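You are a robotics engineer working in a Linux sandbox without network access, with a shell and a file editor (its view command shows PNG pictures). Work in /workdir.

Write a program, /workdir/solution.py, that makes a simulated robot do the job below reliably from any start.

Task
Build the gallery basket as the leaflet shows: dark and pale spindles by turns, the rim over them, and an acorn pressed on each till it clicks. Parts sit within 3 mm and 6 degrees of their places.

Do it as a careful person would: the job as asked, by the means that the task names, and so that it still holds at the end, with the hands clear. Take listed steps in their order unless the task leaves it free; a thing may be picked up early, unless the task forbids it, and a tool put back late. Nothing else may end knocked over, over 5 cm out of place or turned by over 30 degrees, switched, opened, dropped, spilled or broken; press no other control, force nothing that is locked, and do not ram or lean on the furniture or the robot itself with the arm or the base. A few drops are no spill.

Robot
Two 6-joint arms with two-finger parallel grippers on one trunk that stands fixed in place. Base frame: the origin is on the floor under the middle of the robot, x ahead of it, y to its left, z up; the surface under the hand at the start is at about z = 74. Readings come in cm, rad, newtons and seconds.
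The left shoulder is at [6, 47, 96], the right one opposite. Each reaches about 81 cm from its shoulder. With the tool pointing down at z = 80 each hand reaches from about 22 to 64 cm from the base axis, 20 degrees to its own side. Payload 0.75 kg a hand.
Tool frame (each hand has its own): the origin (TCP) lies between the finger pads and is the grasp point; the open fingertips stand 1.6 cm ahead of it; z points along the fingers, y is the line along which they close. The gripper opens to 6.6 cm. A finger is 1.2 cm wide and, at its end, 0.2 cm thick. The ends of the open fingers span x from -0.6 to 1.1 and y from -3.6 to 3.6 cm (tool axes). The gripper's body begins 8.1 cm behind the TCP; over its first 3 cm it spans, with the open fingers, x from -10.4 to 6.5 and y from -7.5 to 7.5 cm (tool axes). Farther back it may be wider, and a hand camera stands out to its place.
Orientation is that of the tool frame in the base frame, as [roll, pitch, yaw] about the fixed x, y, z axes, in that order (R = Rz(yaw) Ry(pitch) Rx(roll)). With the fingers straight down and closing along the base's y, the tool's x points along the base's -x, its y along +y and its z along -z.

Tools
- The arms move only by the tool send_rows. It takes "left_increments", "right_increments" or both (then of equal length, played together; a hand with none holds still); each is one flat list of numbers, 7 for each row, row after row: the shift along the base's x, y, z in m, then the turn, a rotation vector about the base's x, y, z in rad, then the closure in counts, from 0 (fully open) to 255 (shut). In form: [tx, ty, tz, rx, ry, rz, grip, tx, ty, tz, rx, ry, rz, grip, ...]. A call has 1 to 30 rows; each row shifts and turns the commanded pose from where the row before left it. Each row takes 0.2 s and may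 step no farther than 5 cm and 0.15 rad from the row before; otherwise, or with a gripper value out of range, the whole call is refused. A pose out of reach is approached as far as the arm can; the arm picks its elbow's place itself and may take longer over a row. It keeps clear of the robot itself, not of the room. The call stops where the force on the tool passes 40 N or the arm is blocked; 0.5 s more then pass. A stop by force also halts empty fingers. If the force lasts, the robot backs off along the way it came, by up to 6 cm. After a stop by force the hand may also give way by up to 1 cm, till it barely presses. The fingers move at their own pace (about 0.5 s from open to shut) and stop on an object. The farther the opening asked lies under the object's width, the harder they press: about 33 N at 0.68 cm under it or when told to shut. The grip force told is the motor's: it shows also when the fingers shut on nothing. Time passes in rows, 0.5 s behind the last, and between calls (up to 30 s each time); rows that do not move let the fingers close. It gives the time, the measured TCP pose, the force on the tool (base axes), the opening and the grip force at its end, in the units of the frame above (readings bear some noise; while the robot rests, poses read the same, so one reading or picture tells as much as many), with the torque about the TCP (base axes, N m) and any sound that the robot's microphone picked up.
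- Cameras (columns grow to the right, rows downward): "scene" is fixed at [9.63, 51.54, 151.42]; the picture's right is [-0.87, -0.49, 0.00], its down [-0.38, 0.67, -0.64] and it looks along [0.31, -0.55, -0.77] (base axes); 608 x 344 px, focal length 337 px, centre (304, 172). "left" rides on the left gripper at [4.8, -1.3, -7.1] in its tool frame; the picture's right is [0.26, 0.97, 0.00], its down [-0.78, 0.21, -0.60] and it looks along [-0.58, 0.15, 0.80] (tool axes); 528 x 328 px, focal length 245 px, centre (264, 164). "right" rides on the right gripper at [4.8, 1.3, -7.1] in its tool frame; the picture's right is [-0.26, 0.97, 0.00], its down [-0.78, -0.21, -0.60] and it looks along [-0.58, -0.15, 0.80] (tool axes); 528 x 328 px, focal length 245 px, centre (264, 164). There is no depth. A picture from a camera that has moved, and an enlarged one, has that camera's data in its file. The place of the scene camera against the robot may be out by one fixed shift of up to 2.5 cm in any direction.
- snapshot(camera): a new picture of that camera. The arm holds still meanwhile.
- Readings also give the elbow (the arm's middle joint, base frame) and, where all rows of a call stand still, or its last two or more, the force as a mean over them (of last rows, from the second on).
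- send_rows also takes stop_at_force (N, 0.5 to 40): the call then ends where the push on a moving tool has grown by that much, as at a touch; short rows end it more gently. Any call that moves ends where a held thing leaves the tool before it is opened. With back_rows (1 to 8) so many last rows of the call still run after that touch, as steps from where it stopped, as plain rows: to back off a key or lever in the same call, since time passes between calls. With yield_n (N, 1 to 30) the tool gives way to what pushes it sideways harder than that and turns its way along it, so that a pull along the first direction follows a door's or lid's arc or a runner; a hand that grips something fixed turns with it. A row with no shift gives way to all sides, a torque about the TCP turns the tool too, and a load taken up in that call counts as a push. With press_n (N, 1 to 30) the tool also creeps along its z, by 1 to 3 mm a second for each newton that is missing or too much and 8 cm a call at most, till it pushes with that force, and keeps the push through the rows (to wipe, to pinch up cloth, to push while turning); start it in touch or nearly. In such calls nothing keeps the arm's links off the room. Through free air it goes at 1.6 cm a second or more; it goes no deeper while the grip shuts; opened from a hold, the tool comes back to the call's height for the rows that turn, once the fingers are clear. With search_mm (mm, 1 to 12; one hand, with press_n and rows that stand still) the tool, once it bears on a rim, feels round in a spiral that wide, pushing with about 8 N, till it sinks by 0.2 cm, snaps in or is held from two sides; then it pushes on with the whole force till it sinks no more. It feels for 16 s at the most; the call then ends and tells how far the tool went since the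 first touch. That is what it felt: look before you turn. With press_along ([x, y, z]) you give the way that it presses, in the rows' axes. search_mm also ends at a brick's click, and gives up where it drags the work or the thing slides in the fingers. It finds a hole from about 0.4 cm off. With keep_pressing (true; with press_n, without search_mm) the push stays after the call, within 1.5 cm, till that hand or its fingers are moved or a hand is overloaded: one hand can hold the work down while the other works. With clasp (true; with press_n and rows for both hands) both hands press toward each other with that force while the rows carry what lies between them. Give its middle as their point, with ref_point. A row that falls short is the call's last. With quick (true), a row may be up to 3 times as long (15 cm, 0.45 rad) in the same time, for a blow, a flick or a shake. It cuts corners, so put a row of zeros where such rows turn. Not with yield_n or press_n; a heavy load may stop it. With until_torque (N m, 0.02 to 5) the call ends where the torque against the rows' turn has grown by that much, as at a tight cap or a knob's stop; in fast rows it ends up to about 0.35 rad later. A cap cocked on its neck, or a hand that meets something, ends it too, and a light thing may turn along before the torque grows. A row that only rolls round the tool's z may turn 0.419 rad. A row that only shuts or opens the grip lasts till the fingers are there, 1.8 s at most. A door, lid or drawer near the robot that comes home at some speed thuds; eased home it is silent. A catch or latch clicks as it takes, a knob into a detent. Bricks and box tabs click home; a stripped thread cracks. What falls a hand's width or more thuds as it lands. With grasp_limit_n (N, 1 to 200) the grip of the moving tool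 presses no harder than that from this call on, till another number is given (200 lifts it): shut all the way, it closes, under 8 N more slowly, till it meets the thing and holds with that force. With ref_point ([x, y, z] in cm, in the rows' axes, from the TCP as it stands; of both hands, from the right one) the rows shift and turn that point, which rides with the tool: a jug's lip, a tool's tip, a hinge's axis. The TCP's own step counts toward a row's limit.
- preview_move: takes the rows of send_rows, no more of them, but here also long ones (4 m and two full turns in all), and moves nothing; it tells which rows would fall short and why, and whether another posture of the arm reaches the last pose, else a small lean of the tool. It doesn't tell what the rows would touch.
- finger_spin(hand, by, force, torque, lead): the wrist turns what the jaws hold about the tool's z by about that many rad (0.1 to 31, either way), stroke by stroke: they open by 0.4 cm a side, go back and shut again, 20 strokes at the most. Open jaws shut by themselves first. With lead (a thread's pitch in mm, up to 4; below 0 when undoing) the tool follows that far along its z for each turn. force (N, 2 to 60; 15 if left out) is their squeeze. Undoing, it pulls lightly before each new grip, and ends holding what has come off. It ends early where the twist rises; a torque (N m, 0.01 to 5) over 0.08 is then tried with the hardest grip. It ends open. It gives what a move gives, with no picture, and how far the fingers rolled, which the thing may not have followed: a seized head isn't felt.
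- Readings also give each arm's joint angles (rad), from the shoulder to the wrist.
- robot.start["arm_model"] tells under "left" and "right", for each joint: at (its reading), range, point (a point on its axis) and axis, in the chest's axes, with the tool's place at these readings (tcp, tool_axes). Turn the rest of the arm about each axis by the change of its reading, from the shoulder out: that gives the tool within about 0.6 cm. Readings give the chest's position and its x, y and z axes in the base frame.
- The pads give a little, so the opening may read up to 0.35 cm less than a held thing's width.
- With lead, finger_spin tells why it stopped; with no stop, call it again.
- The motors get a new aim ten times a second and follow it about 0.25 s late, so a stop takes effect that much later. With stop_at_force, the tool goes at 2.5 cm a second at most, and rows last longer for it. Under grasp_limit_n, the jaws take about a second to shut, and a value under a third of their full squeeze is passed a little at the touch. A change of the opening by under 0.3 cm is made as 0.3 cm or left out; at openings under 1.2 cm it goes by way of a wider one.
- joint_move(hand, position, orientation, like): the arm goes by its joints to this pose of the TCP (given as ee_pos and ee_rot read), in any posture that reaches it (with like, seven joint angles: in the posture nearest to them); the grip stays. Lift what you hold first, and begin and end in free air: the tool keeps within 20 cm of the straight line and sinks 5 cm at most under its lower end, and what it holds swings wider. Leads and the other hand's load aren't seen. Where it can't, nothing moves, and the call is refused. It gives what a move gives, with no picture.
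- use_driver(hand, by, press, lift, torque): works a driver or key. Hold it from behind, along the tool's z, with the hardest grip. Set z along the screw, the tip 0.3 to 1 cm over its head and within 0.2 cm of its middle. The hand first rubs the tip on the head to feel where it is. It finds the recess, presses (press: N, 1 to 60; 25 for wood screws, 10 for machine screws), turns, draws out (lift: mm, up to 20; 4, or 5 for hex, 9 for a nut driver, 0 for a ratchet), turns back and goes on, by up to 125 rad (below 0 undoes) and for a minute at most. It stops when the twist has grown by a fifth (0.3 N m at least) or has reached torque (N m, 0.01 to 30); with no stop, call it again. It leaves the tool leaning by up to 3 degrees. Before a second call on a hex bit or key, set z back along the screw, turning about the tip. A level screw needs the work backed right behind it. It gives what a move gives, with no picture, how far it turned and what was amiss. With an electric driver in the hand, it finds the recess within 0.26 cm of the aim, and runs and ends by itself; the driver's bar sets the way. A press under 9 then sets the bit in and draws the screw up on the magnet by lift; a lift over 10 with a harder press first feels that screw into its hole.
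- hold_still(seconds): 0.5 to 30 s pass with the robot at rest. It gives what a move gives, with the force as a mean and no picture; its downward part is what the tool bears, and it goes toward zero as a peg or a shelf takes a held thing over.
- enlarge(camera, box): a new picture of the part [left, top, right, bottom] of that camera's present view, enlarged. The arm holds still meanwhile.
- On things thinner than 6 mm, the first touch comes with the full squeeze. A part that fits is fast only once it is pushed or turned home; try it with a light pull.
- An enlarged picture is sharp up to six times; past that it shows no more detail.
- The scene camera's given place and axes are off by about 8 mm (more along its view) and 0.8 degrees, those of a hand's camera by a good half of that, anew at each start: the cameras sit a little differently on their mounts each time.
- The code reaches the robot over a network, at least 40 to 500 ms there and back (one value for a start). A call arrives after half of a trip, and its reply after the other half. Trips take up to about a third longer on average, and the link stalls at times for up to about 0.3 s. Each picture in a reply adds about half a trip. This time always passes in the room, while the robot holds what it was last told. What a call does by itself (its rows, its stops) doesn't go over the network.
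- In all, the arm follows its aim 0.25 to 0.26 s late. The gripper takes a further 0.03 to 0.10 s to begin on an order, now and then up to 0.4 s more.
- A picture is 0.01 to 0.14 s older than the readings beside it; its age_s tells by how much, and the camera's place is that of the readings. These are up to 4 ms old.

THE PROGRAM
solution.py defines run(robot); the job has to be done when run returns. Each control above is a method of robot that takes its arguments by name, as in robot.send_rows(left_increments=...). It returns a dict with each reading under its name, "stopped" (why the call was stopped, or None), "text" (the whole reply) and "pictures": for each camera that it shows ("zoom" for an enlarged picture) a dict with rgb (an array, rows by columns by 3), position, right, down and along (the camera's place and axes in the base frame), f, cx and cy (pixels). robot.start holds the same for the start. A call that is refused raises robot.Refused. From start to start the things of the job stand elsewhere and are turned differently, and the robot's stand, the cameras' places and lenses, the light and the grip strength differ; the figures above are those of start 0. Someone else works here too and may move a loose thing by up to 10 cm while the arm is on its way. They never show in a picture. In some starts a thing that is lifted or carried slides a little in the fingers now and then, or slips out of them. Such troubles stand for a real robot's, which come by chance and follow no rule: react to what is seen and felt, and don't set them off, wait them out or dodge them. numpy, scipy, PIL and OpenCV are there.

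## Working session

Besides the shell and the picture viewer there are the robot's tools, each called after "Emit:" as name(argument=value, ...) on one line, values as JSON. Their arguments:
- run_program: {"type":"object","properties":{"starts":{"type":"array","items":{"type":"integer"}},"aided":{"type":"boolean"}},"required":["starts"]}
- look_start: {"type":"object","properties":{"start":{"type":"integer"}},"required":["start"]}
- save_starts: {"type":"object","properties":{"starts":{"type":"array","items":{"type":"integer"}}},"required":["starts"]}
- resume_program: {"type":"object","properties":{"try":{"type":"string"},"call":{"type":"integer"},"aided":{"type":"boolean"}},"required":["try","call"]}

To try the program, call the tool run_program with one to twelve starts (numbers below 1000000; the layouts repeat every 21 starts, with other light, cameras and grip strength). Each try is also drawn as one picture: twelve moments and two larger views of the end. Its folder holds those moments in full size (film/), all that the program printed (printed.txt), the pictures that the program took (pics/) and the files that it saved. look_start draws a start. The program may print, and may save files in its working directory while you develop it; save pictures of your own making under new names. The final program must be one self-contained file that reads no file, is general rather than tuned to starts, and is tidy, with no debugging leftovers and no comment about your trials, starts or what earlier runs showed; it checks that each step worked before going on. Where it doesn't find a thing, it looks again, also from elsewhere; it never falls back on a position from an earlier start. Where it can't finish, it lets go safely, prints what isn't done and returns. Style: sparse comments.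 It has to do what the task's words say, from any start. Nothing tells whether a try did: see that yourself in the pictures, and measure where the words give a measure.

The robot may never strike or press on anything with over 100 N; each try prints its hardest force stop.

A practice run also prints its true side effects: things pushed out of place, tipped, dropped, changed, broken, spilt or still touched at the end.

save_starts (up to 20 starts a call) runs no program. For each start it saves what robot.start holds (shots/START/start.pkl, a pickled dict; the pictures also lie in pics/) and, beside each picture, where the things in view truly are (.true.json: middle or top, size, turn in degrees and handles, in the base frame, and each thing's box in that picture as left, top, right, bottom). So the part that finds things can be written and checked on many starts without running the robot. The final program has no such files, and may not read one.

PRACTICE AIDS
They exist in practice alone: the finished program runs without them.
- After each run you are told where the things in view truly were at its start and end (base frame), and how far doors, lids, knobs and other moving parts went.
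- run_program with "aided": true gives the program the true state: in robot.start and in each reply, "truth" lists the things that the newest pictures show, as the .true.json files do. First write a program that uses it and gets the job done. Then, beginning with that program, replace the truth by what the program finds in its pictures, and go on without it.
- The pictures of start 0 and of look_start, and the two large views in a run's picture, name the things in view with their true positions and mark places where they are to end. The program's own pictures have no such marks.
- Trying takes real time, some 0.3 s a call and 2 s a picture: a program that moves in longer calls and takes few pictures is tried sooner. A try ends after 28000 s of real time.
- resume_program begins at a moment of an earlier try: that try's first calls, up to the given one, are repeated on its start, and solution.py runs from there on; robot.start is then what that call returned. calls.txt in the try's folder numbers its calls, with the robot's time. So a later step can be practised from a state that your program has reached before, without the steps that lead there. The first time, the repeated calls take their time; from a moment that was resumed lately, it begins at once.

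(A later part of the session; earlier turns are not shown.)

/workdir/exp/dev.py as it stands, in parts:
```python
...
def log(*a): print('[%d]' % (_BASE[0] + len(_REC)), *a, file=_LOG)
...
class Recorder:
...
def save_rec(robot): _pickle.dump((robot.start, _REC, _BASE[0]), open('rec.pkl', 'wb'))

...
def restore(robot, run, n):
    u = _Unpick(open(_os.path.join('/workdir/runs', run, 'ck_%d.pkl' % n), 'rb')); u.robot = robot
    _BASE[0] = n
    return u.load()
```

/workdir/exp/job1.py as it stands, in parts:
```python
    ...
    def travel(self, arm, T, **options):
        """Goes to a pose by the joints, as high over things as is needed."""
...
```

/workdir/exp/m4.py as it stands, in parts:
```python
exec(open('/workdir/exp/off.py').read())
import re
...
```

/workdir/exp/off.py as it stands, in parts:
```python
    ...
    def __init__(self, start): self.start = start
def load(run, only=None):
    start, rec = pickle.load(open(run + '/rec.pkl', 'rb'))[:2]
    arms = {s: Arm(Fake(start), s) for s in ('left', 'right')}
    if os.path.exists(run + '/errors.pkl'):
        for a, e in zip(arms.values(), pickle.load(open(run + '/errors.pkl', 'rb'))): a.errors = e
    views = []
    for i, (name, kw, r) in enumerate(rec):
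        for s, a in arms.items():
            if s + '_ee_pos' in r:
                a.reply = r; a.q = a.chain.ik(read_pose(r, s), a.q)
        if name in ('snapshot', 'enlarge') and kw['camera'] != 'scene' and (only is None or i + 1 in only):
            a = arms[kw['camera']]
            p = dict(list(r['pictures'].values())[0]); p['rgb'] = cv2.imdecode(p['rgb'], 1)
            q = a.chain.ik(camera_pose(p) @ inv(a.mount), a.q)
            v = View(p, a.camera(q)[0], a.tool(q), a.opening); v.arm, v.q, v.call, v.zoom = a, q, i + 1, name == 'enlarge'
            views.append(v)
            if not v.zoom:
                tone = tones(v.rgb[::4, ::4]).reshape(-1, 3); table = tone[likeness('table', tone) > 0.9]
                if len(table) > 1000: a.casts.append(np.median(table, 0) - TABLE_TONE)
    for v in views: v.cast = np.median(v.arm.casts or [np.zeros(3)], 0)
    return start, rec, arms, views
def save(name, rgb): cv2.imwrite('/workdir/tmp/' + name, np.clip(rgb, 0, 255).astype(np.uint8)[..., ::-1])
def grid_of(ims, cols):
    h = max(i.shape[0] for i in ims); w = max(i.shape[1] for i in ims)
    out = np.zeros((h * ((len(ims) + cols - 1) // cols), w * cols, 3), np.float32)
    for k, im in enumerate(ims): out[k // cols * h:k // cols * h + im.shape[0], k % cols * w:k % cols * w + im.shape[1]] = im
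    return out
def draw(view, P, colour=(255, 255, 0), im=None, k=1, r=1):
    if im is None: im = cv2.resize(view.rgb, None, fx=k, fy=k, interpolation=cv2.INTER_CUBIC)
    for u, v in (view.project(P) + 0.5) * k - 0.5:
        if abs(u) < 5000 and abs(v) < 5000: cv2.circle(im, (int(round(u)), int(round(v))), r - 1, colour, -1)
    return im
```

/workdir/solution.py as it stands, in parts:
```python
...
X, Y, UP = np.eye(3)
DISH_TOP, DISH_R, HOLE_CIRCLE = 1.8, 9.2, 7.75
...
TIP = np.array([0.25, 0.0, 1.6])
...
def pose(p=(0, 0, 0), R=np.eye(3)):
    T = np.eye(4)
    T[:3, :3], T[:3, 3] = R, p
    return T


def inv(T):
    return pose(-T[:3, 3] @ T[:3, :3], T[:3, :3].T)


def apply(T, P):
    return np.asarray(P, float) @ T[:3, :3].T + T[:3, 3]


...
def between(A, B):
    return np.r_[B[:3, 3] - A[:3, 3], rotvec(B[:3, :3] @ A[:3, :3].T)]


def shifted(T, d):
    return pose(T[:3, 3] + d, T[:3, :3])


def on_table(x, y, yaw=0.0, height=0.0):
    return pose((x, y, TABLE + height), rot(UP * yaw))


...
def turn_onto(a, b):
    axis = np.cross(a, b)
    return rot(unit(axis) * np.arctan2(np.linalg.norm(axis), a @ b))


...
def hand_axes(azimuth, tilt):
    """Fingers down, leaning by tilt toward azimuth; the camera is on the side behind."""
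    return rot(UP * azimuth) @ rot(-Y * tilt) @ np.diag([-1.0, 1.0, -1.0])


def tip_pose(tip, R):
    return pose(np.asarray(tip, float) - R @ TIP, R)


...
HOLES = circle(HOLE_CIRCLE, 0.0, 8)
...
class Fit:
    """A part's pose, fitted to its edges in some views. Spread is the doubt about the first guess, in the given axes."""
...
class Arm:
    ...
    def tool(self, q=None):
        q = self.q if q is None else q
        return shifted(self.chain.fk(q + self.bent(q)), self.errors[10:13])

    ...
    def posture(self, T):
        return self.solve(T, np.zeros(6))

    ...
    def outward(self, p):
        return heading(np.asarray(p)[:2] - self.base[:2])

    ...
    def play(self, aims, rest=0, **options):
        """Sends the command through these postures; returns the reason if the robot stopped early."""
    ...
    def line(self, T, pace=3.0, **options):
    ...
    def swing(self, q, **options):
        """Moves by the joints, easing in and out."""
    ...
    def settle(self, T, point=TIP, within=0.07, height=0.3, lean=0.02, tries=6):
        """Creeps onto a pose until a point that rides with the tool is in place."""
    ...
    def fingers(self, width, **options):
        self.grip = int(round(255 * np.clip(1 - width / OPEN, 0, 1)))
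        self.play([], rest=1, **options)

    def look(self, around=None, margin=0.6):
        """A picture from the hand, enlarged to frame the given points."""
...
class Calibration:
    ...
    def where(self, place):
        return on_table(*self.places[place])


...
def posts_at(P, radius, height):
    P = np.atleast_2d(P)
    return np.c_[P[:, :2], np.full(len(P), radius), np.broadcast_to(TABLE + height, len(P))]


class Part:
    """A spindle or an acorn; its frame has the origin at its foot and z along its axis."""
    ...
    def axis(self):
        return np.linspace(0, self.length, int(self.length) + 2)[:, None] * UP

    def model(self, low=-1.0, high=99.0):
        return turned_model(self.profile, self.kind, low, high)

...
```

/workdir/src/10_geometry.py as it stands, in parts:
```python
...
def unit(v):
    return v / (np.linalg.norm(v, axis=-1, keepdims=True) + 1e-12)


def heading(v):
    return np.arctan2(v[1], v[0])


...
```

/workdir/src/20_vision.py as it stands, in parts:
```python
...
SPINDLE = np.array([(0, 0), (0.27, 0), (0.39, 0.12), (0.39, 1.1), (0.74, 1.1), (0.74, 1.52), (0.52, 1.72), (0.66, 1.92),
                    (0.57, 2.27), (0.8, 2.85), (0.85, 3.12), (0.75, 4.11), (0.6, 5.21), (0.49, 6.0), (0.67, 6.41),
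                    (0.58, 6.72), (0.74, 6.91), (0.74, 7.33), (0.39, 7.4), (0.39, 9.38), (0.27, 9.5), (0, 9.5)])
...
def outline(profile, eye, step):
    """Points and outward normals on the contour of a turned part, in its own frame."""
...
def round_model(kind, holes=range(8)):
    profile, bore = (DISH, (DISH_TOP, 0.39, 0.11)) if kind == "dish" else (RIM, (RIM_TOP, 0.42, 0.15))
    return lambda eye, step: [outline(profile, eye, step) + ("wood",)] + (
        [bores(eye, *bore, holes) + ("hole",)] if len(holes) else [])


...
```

View /workdir/tmp/a.png

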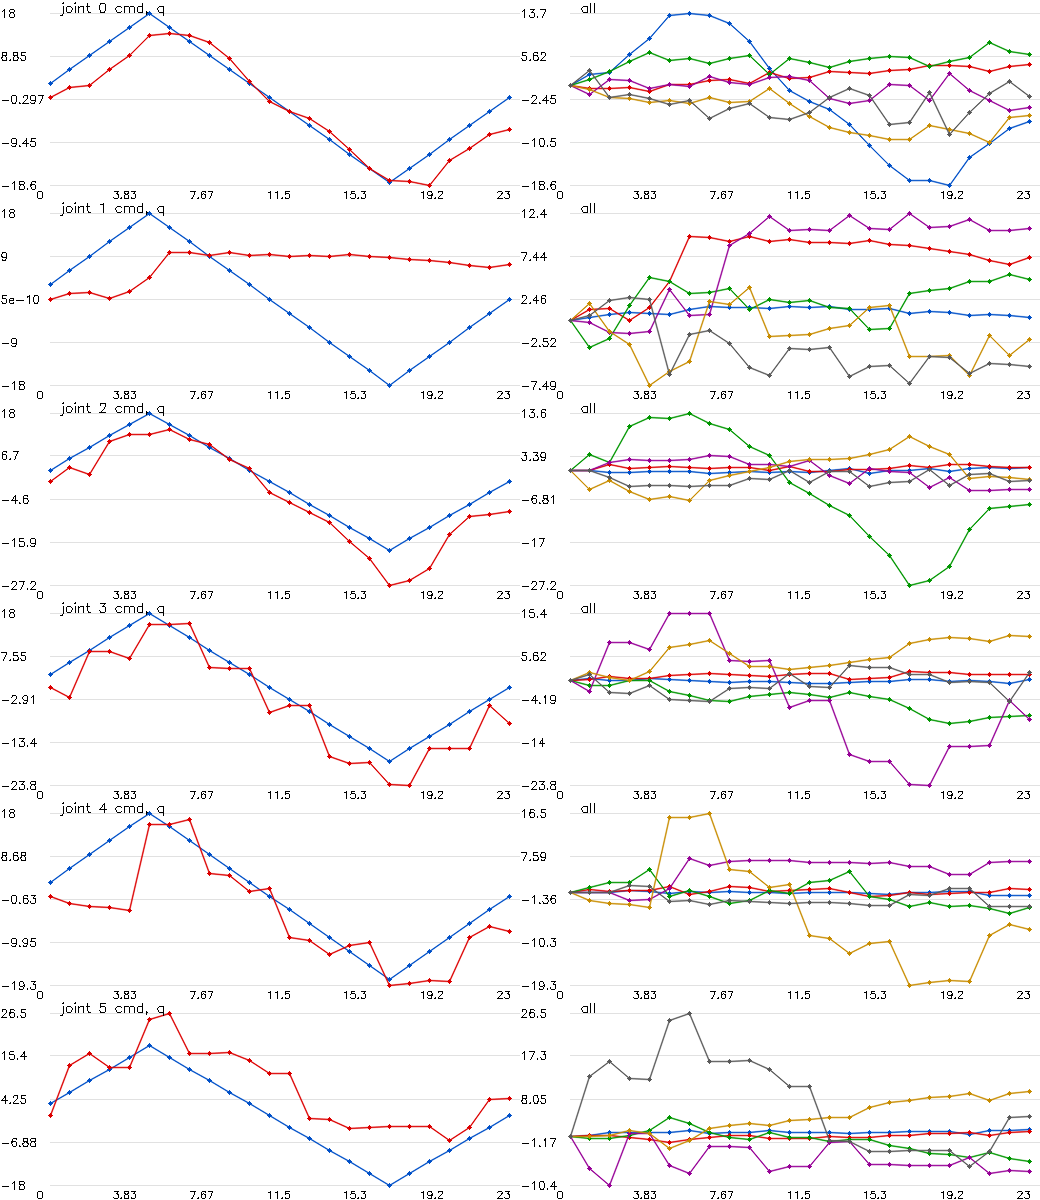

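```bash
cd /workdir && cat > exp/lib1.py <<'EOF'

def watch(job, p, span=4):
    job.right.look(np.array([p]), span); log('watch')

def short(r): return ' | '.join(l for l in r['text'].split('\n') if not l.startswith(('left_', 'right_', 'chest', 'time', 'left joints', 'right joints')))

def take(job, arm, spindle, tilt, height, az=None):
    p = spindle.T[:3, 3]
    R = hand_axes(arm.outward(p) * 0.5 if az is None else az, tilt)
    pad = TIP - UP * 0.9
    def at(R): return pose(apply(spindle.T, UP * height) - R @ pad, R)
    arm.fingers(4.0)
    job.travel(arm, shifted(at(R), UP * (9.5 - height + 3.5)), rest=1)
    for k in range(2):
        v = arm.look(apply(spindle.T, spindle.axis()), 1.5)
        f = Fit([v], spindle.model(low=1.2), spindle.T, [0.5, 0.5, 0.05, 0.01, 0.01, 1e-3], 0.6); log('pre', f.T[:3, 3] - spindle.T[:3, 3], f.share, f.count)
        spindle.T = on_table(*f.T[:2, 3], height=0.9)
        if k == 0: arm.settle(shifted(at(R), UP * (9.5 - height + 1.8)), height=0.5, within=0.2)
    arm.fingers(3.0)
    arm.line(shifted(at(R), UP * 0.5), 1.0)
    log('settle', arm.settle(at(R), height=0.2, within=0.1), between(at(R), arm.tool()))
    arm.fingers(0); arm.play([], rest=2); log('grip', arm.opening, between(at(R), arm.tool()))
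    arm.load, arm.hold = spindle, inv(arm.tool()) @ spindle.T
    arm.line(shifted(arm.tool(), UP * 4), 0.7, rest=1)

def measure(arm, height):
    spindle = arm.load
    v = arm.look(apply(arm.tool() @ arm.hold, spindle.axis()), 1.5)
    G = arm.tool() @ arm.hold @ pose(UP * height)
    f = Fit([v], lambda eye, step: [(P - UP * height, N, k) for P, N, k in spindle.model(high=height - 1)(eye + UP * height, step)], G, [0.15, 0.1, 0.1, 0.04, 0.1, 0.02], 0.6, axes=arm.tool()[:3, :3])
    new = inv(arm.tool()) @ f.T @ pose(-UP * height)
    log('in hand', new[:3, 3], new[:3, 2], 'change', new[:3, 3] - arm.hold[:3, 3], 'share %.2f n %d' % (f.share, f.count))
    arm.hold = new

def goal_for(arm, R2, P):
    Rg = turn_onto(R2 @ arm.hold[:3, 2], UP) @ R2
    return pose(P - Rg @ arm.hold[:3, 3], Rg)
EOF
cat > exp/e10.py <<'EOF'

def run(robot):
    robot = Recorder(robot)
    job = restore(robot, '012_start7', 63)
    try:
        for a in job.arms: a.load = None
        job.fixtures = posts_at([(54.5, y) for y in range(22, 40, 3)], 2.6, 2.0)
        job.parts = [Part('pale', on_table(x, y, height=0.9)) for x, y in ((54.2, 38.0), (54.1, 33), (54, 28), (53.8, 23))]
        job.right.swing(job.right.posture(tip_pose([36, -17, 88], hand_axes(1.3, 0.75))), rest=1)
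        D = job.calibration.where(job.place['dish']); arm = job.left
        tilt, height = 0.45, 8.5
        take(job, arm, job.parts[0], tilt, height)
        H = apply(D, HOLES[7] + UP * DISH_TOP); R2 = hand_axes(arm.outward(H), tilt)
        job.travel(arm, goal_for(arm, R2, H + UP * 3), rest=1)
        for k, off in enumerate(((0, 0), (0.3, 0), (-0.3, 0), (0, 0.3), (0, -0.3), (0.3, -0.3), (-0.3, 0.3), (0, 0))):
            measure(arm, height); foot = arm.hold[:3, 3]
            P = H + np.r_[off, 0]
            arm.line(goal_for(arm, R2, P + UP * 1.1), 0.7)
            arm.settle(goal_for(arm, R2, P + UP * 0.6), foot, within=0.1); log('== off', off, apply(arm.tool(), foot) - H)
            t0 = arm.reply['time']; before = arm.aim
            arm.play([], rest=3, press_n=8, search_mm=6, press_along=[0, 0, -1])
            log('search %.1fs' % (arm.reply['time'] - t0), apply(arm.tool(), foot) - H, arm.force, short(arm.reply))
            watch(job, H + UP * 1, 2.5)
            arm.aim, arm.slack = arm.q.copy(), 0.0
            arm.play([], rest=3); log('rest', apply(arm.tool(), foot) - H, arm.force)
            arm.line(shifted(arm.tool(), UP * 4), 0.7, rest=1); log('up', apply(arm.tool(), foot) - H)
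    finally:
        save_rec(robot)
EOF
cat src/*.py exp/dev.py exp/job0.py exp/job1.py exp/lib1.py exp/e10.py > solution.py && python3 -c "import solution"
```

```text
(no output)
```

Emit:
resume_program(try="012_start7", call=63)

```text
start 7: the program ran to its end; ended at 319 s after 94 calls; force stops 0; side effects: basket spindle is still touched; picture: runs/016_start7/film.png
truly, at the start (base frame, cm): basket dish middle [41.8, 7.4, 74.9], turned -96.0 degrees; walnut spindle middle [56.8, -1.1, 79.6], turned 90.0 degrees; maple spindle middle [55.0, 37.7, 79.6], turned 87.0 degrees; walnut spindle middle [56.7, -6.1, 79.6], turned 90.0 degrees; maple spindle middle [54.8, 32.7, 79.6], turned 87.0 degrees; walnut spindle middle [56.7, -11.1, 79.6], turned 90.0 degrees; maple spindle middle [54.5, 27.7, 79.6], turned 87.0 degrees; walnut spindle middle [56.6, -16.1, 79.6], turned 90.0 degrees; maple spindle middle [54.2, 22.7, 79.6], turned 87.0 degrees; basket rim middle [30.0, 34.8, 74.6], turned 58.0 degrees; acorn finial middle [41.4, -29.2, 74.9], turned -58.0 degrees; acorn finial middle [46.9, -13.6, 74.9], turned -163.0 degrees; acorn finial middle [49.9, -23.0, 74.9], turned 37.0 degrees; acorn finial middle [34.6, -7.2, 74.9], turned 82.0 degrees; acorn finial middle [26.9, -12.8, 74.9], turned -172.0 degrees; acorn finial middle [29.1, -5.9, 74.9], turned 37.0 degrees
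truly, at the end (base frame, cm): basket dish middle [40.5, 7.9, 74.9], turned -98.0 degrees; walnut spindle middle [56.8, -1.1, 79.6], turned 90.0 degrees; maple spindle middle [47.3, 0.8, 83.8], turned 59.0 degrees; walnut spindle middle [56.7, -6.1, 79.6], turned 90.0 degrees; maple spindle middle [54.5, 32.8, 79.6], turned 88.0 degrees; walnut spindle middle [56.7, -11.1, 79.6], turned 90.0 degrees; maple spindle middle [54.4, 27.8, 79.6], turned 88.0 degrees; walnut spindle middle [56.6, -16.1, 79.6], turned 90.0 degrees; maple spindle middle [54.2, 22.8, 79.6], turned 88.0 degrees; basket rim middle [30.0, 34.8, 74.6], turned 58.0 degrees; acorn finial middle [46.9, -13.6, 74.9], turned -163.0 degrees; acorn finial middle [49.9, -23.0, 74.9], turned 37.0 degrees; acorn finial middle [34.6, -7.2, 74.9], turned 82.0 degrees; acorn finial middle [26.9, -12.8, 74.9], turned -172.0 degrees; acorn finial middle [29.1, -5.9, 74.9], turned 37.0 degrees; acorn finial middle [47.5, -8.5, 74.9], turned 132.0 degrees
```

```bash
cd /workdir; cut -c1-330 runs/016_start7/log.txt | grep -v 'travel\|watch\|comfort'; python3 exp/show.py runs/016_start7 'watch' 4 0.6
```

```text
[67] pre [-0.1   0.1   0.05] 0.9255813953488372 199
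[71] pre [ 0.03 -0.01  0.03] 0.95260663507109 201
[75] settle True [-0.01  0.1  -0.   -0.    0.   -0.  ]
[77] grip 0.67 [-0.04  0.12 -0.05  0.    0.    0.  ]
[82] in hand [ 3.89 -0.1   8.29] [-0.42  0.   -0.91] change [ 0.05  0.02 -0.05] share 0.67 n 144
[84] == off (0, 0) [-0.04 -0.01  0.82]
[85] search 18.7s [ 0.12 -0.42 -1.22] [ 0.66 -1.   10.2 ] the left tool went since the first touch: [-0.22, -0.05, -0.28]
[87] rest [-0.   -0.35 -1.23] [ 8.45 -4.79 10.55]
[88] up [-1.44  0.06  1.17]
[89] in hand [ 3.84 -0.04  8.05] [-0.42 -0.01 -0.91] change [-0.05  0.07 -0.24] share 0.85 n 183
[96] == off (0.3, 0) [0.1  0.11 0.38]
[97] search 18.1s [0.21 0.09 0.05] [ 0.91 -0.77 10.19] the left tool went since the first touch: [-0.29, 0.47, -0.04]
[99] rest [0.25 0.09 0.05] [-8.53  7.12  8.69]
[100] up [0.02 0.99 2.35]
[101] in hand [ 3.4  -0.15  8.18] [-0.37  0.01 -0.93] change [-0.44 -0.12  0.13] share 0.79 n 162
[107] == off (-0.3, 0) [-0.33  0.06  0.44]
[108] search 17.9s [-0.32  0.18  0.09] [ 0.89 -0.89 10.35] the left tool went since the first touch: [-0.31, 0.51, -0.06]
[110] rest [-0.26  0.17  0.07] [-8.38  8.03  6.8 ]
[111] up [-0.36  0.84  2.54]
[112] in hand [ 2.76 -0.1   8.38] [-0.3   0.   -0.95] change [-0.64  0.05  0.19] share 0.76 n 141
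[115] == off (0, 0.3) [-0.    0.25  0.67]
[116] search 17.8s [0.06 0.38 0.09] [ 0.08  0.02 10.32] the left tool went since the first touch: [-0.14, 0.41, -0.04]
[118] rest [0.12 0.36 0.09] [-9.89  8.55  7.59]
[119] up [0.1  1.09 2.36]
[120] in hand [ 2.27 -0.16  8.48] [-0.24  0.01 -0.97] change [-0.5  -0.06  0.1 ] share 0.81 n 152
[123] == off (0, -0.3) [ 0.01 -0.31  0.74]
[124] STOP stopped in row 3 (left hand): it sank and bears again, or is held from two sides; the commanded pose is now the measured one
[124] search 14.4s [ 1.37 -0.45 -0.94] [-0.52  0.17  9.7 ] the left tool went since the first touch: [0.98, 0.38, -1.1] | stopped in row 3 (left hand): it sank and bears again, or is held from two sides; the commanded pose is now the measured one
[126] rest [ 1.34 -0.42 -0.93] [-3.53  4.21 -1.06]
[127] up [ 1.52 -0.51  3.48]
[128] in hand [ 2.51 -0.13  8.4 ] [-0.28  0.   -0.96] change [ 0.24  0.03 -0.08] share 0.79 n 156
[135] == off (0.3, -0.3) [ 0.3  -0.38  0.51]
[136] STOP stopped in row 3 (left hand): it sank and bears again, or is held from two sides; the commanded pose is now the measured one
[136] search 6.4s [ 0.65 -0.62 -0.82] [ 1.23 -2.02  9.31] the left tool went since the first touch: [0.16, -0.03, -1.03] | stopped in row 3 (left hand): it sank and bears again, or is held from two sides; the commanded pose is now the measured one
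[138] rest [ 0.65 -0.63 -0.79] [-6.68  7.69 -1.37]
[139] up [ 0.79 -0.74  3.31]
[140] in hand [ 2.74 -0.11  8.35] [-0.32  0.   -0.95] change [ 0.23  0.02 -0.04] share 0.85 n 166
[144] == off (-0.3, 0.3) [-0.33  0.38  0.57]
[145] STOP stopped in row 3 (left hand): it sank and bears again, or is held from two sides; the commanded pose is now the measured one
[145] search 15.6s [ 0.76  0.31 -0.96] [-1.02  1.13  9.89] the left tool went since the first touch: [1.0, 0.18, -1.15] | stopped in row 3 (left hand): it sank and bears again, or is held from two sides; the commanded pose is now the measured one
[147] rest [ 0.75  0.31 -0.96] [ 4.76 -5.26  2.58]
[148] up [0.83 0.21 3.34]
[149] in hand [ 2.45 -0.12  8.39] [-0.29  0.   -0.96] change [-0.3  -0.    0.04] share 0.82 n 151
[153] == off (0, 0) [ 0.07 -0.06  0.63]
[154] STOP stopped in row 3 (left hand): it sank and bears again, or is held from two sides; the commanded pose is now the measured one
[154] search 3.6s [ 0.32 -0.36 -0.9 ] [-1.57  2.44  6.12] the left tool went since the first touch: [0.03, -0.06, -1.08] | stopped in row 3 (left hand): it sank and bears again, or is held from two sides; the commanded pose is now the measured one
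[156] rest [ 0.34 -0.39 -0.88] [-4.31  5.33 -0.55]
[157] up [ 0.57 -0.5   3.44]
```

View /workdir/tmp/a.png

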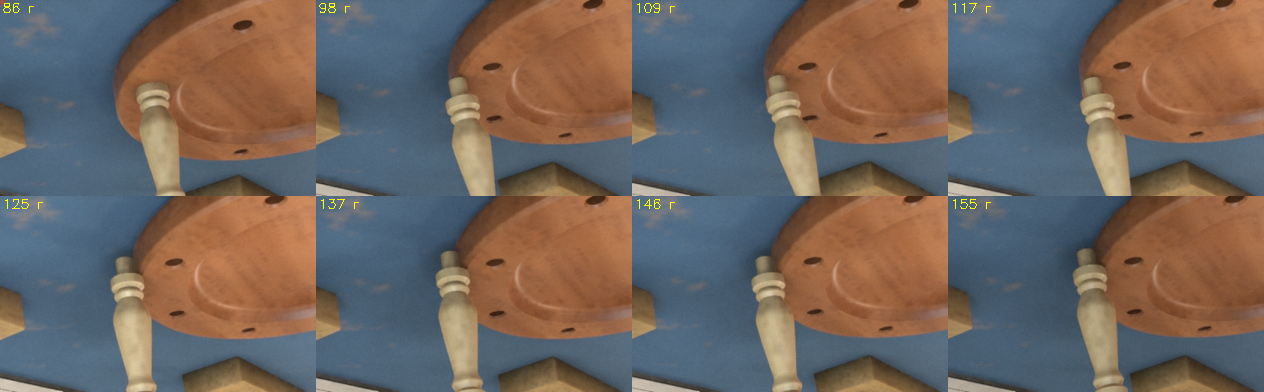

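```bash
cd /workdir && python3 - <<'EOF'
s = open('exp/off.py').read()
s = s.replace("""def load(run, only=None):
    start, rec = pickle.load(open(run + '/rec.pkl', 'rb'))[:2]
""", """def load(run, only=None, first=None):
    d = pickle.load(open(run + '/rec.pkl', 'rb')); start, rec = d[:2]; base = d[2] if len(d) > 2 else 0
    if 'arm_model' not in start or len(start.get('pictures', {})) < 3:
        s = run.split('_start')[-1].rstrip('/')
        for r in sorted(glob.glob('/workdir/runs/*_start' + s + '/rec.pkl'))[::-1]:
            st = pickle.load(open(r, 'rb'))[0]
            if 'arm_model' in st and len(st.get('pictures', {})) == 3: start = st; break
""")
s = s.replace("(only is None or i + 1 in only)", "(only is None or i + 1 + base in only)").replace("a, q, i + 1, name", "a, q, i + 1 + base, name")
open('exp/off.py', 'w').write(s)
EOF
cat > exp/m8.py <<'EOF'
exec(open('/workdir/exp/off.py').read())
start, rec, arms, views = load('runs/014_start7')
V = {v.call: v for v in views}
D = on_table(41.31, 7.63, heading([49.03 - 41.31, 6.89 - 7.63]))
for a, b, c, w, foot, axis, h in ((87, 88, 89, 97, [4.23, -0.08, 8.05], [-0.46, 0, -0.89], 8.5), (136, 137, 138, 142, [0.27, -0.06, 9.13], [0.01, 0, -1], 8.5), (174, 175, 176, 181, [3.61, 0.04, 6.92], [-0.46, -0.02, -0.89], 7.1), (217, 218, 219, 223, [0.19, 0.09, 7.48], [0.02, -0.03, -1], 7.1)):
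    L, Rv, Lw = V[a], V[b], V[c]
    part = Part('pale', L.tool @ pose(foot, turn_onto(UP, unit(np.array(axis)))))
    fl = Fit([Lw], round_model('dish'), D, [0.3] * 3 + [0.01] * 3, 0.4); fr = Fit([Rv], round_model('dish'), D, [0.3] * 3 + [0.003] * 3, 0.4)
    print('dish L', between(D, fl.T)[:3], 'R', between(D, fr.T)[:3], fr.share, fr.count)
    ray = unit(part.T[:3, 3] - L.eye); rr = unit(part.T[:3, 3] - Rv.eye)
    f = Fit([Rv], part.model(high=h - 1), part.T, [0.3, 0.3, 0.3, 0.05, 0.05, 0.01], 0.5)
    d = f.T[:3, 3] - part.T[:3, 3]; d -= rr * (d @ rr)
    print('   right sees foot off by', d, 'left ray', ray, 'ray perp', ray - rr * (ray @ rr), 'share', f.share, 'axis', part.T[:3, 2], f.T[:3, 2])
    f2 = Fit([Rv, L], part.model(high=h - 1), part.T, [0.3, 0.3, 0.3, 0.05, 0.05, 0.01], 0.5)
    print('   both', f2.T[:3, 3] - part.T[:3, 3], f2.share)
    im = draw(Rv, apply(part.T, outline(SPINDLE, apply(inv(part.T), Rv.eye), 0.15)[0]), (0, 255, 0), k=1.5)
    im2 = draw(L, apply(part.T, outline(SPINDLE, apply(inv(part.T), L.eye), 0.15)[0]), (0, 255, 0), k=1.5)
    ims = globals().setdefault('ims', []); ims += [im[:, 200:600], im2[:, 200:600]]
save('a.png', grid_of(ims, 4))
EOF
python3 exp/m8.py
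```

```text
dish L [-0.02 -0.03 -0.05] R [-0.11 -0.09 -0.06] 0.8502415458937198 176
   right sees foot off by [ 0.05 -0.13 -0.23] left ray [ 0.42 -0.34 -0.84] ray perp [ 0.33 -0.52 -0.76] share 0.8609625668449198 axis [-0.  0.  1.] [-0.01 -0.05  1.  ]
   both [ 0.1  -0.09 -0.27] 0.6783625730994152
dish L [-0.03 -0.04 -0.  ] R [0. 0. 0.] 0.0 0
   right sees foot off by [-0.05 -0.07 -0.28] left ray [ 0.28 -0.13 -0.95] ray perp [ 0.19 -0.35 -0.88] share 0.5759162303664922 axis [-0.    0.01  1.  ] [-0.01 -0.03  1.  ]
   both [ 0.08 -0.03 -0.28] 0.46794871794871795
dish L [-0.05 -0.   -0.01] R [-0.16 -0.2  -0.03] 0.7340425531914894 138
   right sees foot off by [ 0.06 -0.12 -0.26] left ray [ 0.39 -0.42 -0.82] ray perp [ 0.4  -0.39 -0.83] share 0.9230769230769231 axis [-0.01 -0.01  1.  ] [-0.01 -0.06  1.  ]
   both [ 0.07 -0.15 -0.24] 0.6882591093117408
dish L [-0.03 -0.04  0.01] R [-0.15 -0.03 -0.12] 0.7722772277227723 78
   right sees foot off by [-0.02 -0.08 -0.28] left ray [ 0.22 -0.16 -0.96] ray perp [ 0.21 -0.29 -0.92] share 0.9020979020979021 axis [ 0.04 -0.03  1.  ] [ 0.05 -0.06  1.  ]
   both [-0.02 -0.01 -0.32] 0.7615062761506276
```

View /workdir/tmp/a.png

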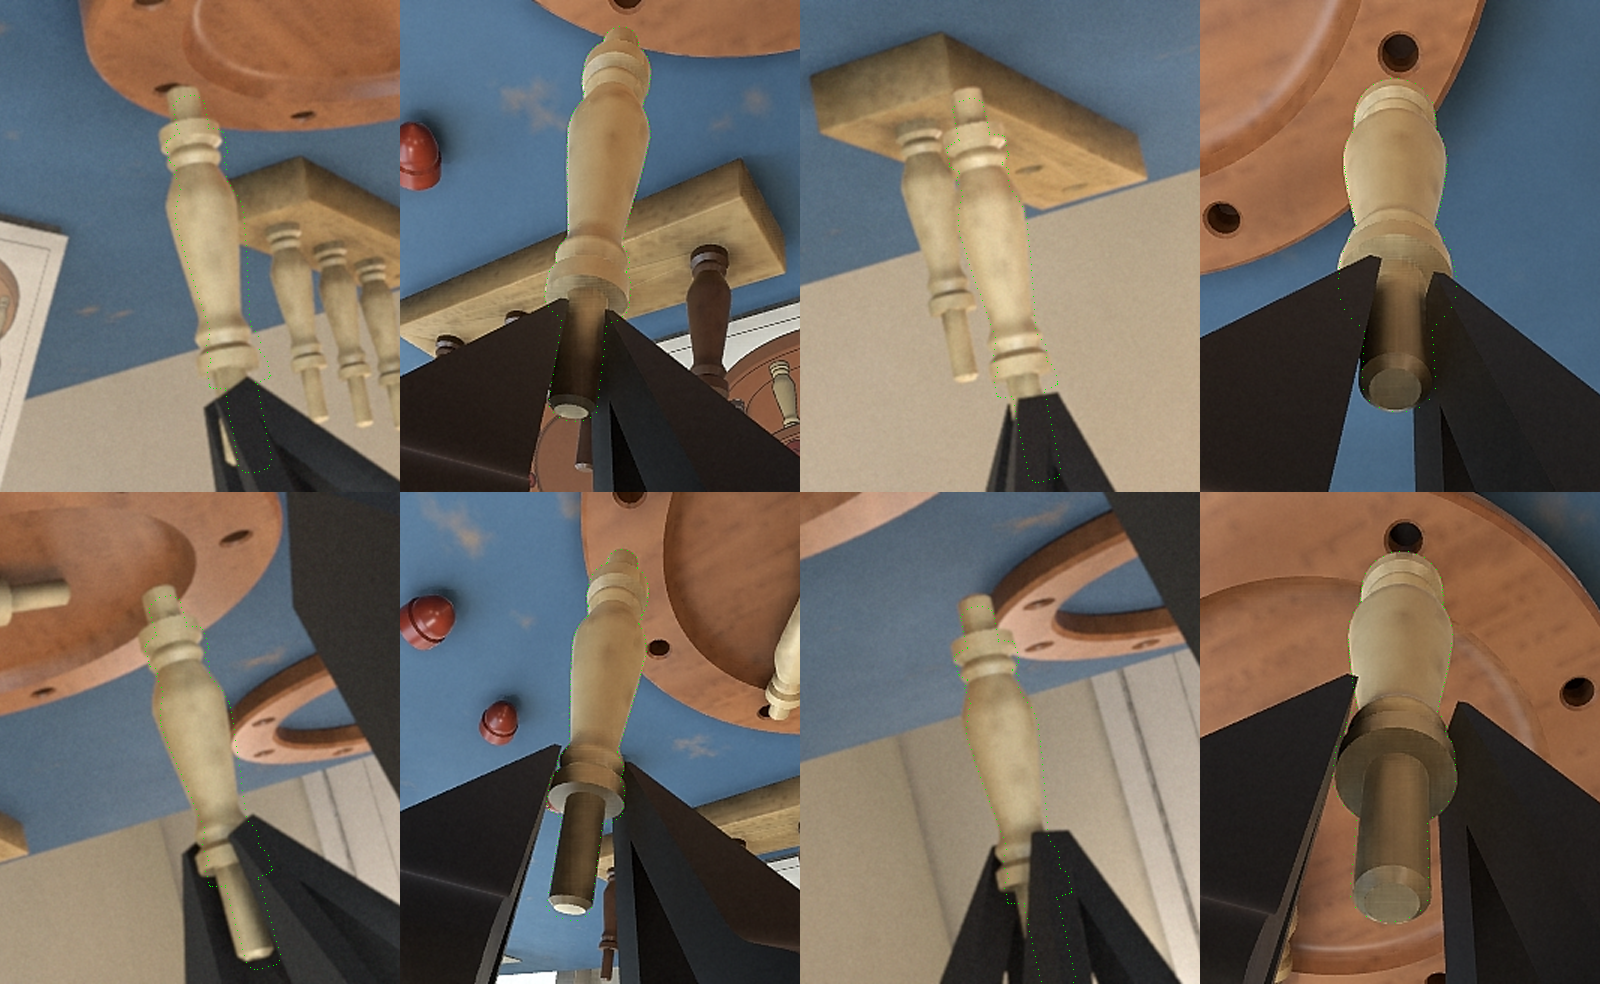

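```bash
cd /workdir; ls; ls src exp runs | head -120; wc -l src/*.py exp/*.py
```

```text
exp
log.txt
pics
runs
shots
solution.py
src
start0
tile.py
tmp
exp:
a1.py
a2.py
a3.py
a4.py
a5.py
a6.py
a7.py
a8.py
a9.py
base.py
dev.py
e1.py
e10.py
e2.py
e3.py
e4.py
e5.py
e6.py
e7.py
e8.py
e9.py
fit0.py
job0.py
job1.py
lib1.py
m1.py
m2.py
m3.py
m4.py
m5.py
m6.py
m7.py
m8.py
off.py
plot.py
show.py
t1.py

runs:
002_start1
003_start5
004_start5
005_start5
006_start5
007_start26
007_start5
008_start5
009_start5
010_start0
010_start1
010_start2
011_start0
011_start1
011_start10
011_start2
011_start3
011_start4
011_start6
011_start7
011_start8
011_start9
012_start2
012_start7
013_start7
014_start7
015_start7
016_start7

src:
10_geometry.py
20_vision.py
30_arm.py
35_room.py
   158 src/10_geometry.py
   304 src/20_vision.py
   227 src/30_arm.py
    58 src/35_room.py
    23 exp/a1.py
    47 exp/a2.py
    50 exp/a3.py
    33 exp/a4.py
    25 exp/a5.py
    19 exp/a6.py
    27 exp/a7.py
    13 exp/a8.py
    15 exp/a9.py
    55 exp/base.py
    38 exp/dev.py
    12 exp/e1.py
    28 exp/e10.py
    25 exp/e2.py
    35 exp/e3.py
    41 exp/e4.py
    42 exp/e5.py
    71 exp/e6.py
    38 exp/e7.py
    73 exp/e8.py
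    27 exp/e9.py
    51 exp/fit0.py
    63 exp/job0.py
    28 exp/job1.py
    37 exp/lib1.py
    17 exp/m1.py
    12 exp/m2.py
    13 exp/m3.py
     8 exp/m4.py
    25 exp/m5.py
    54 exp/m6.py
    24 exp/m7.py
    19 exp/m8.py
    44 exp/off.py
    16 exp/plot.py
    19 exp/show.py
    15 exp/t1.py
  1929 total
```

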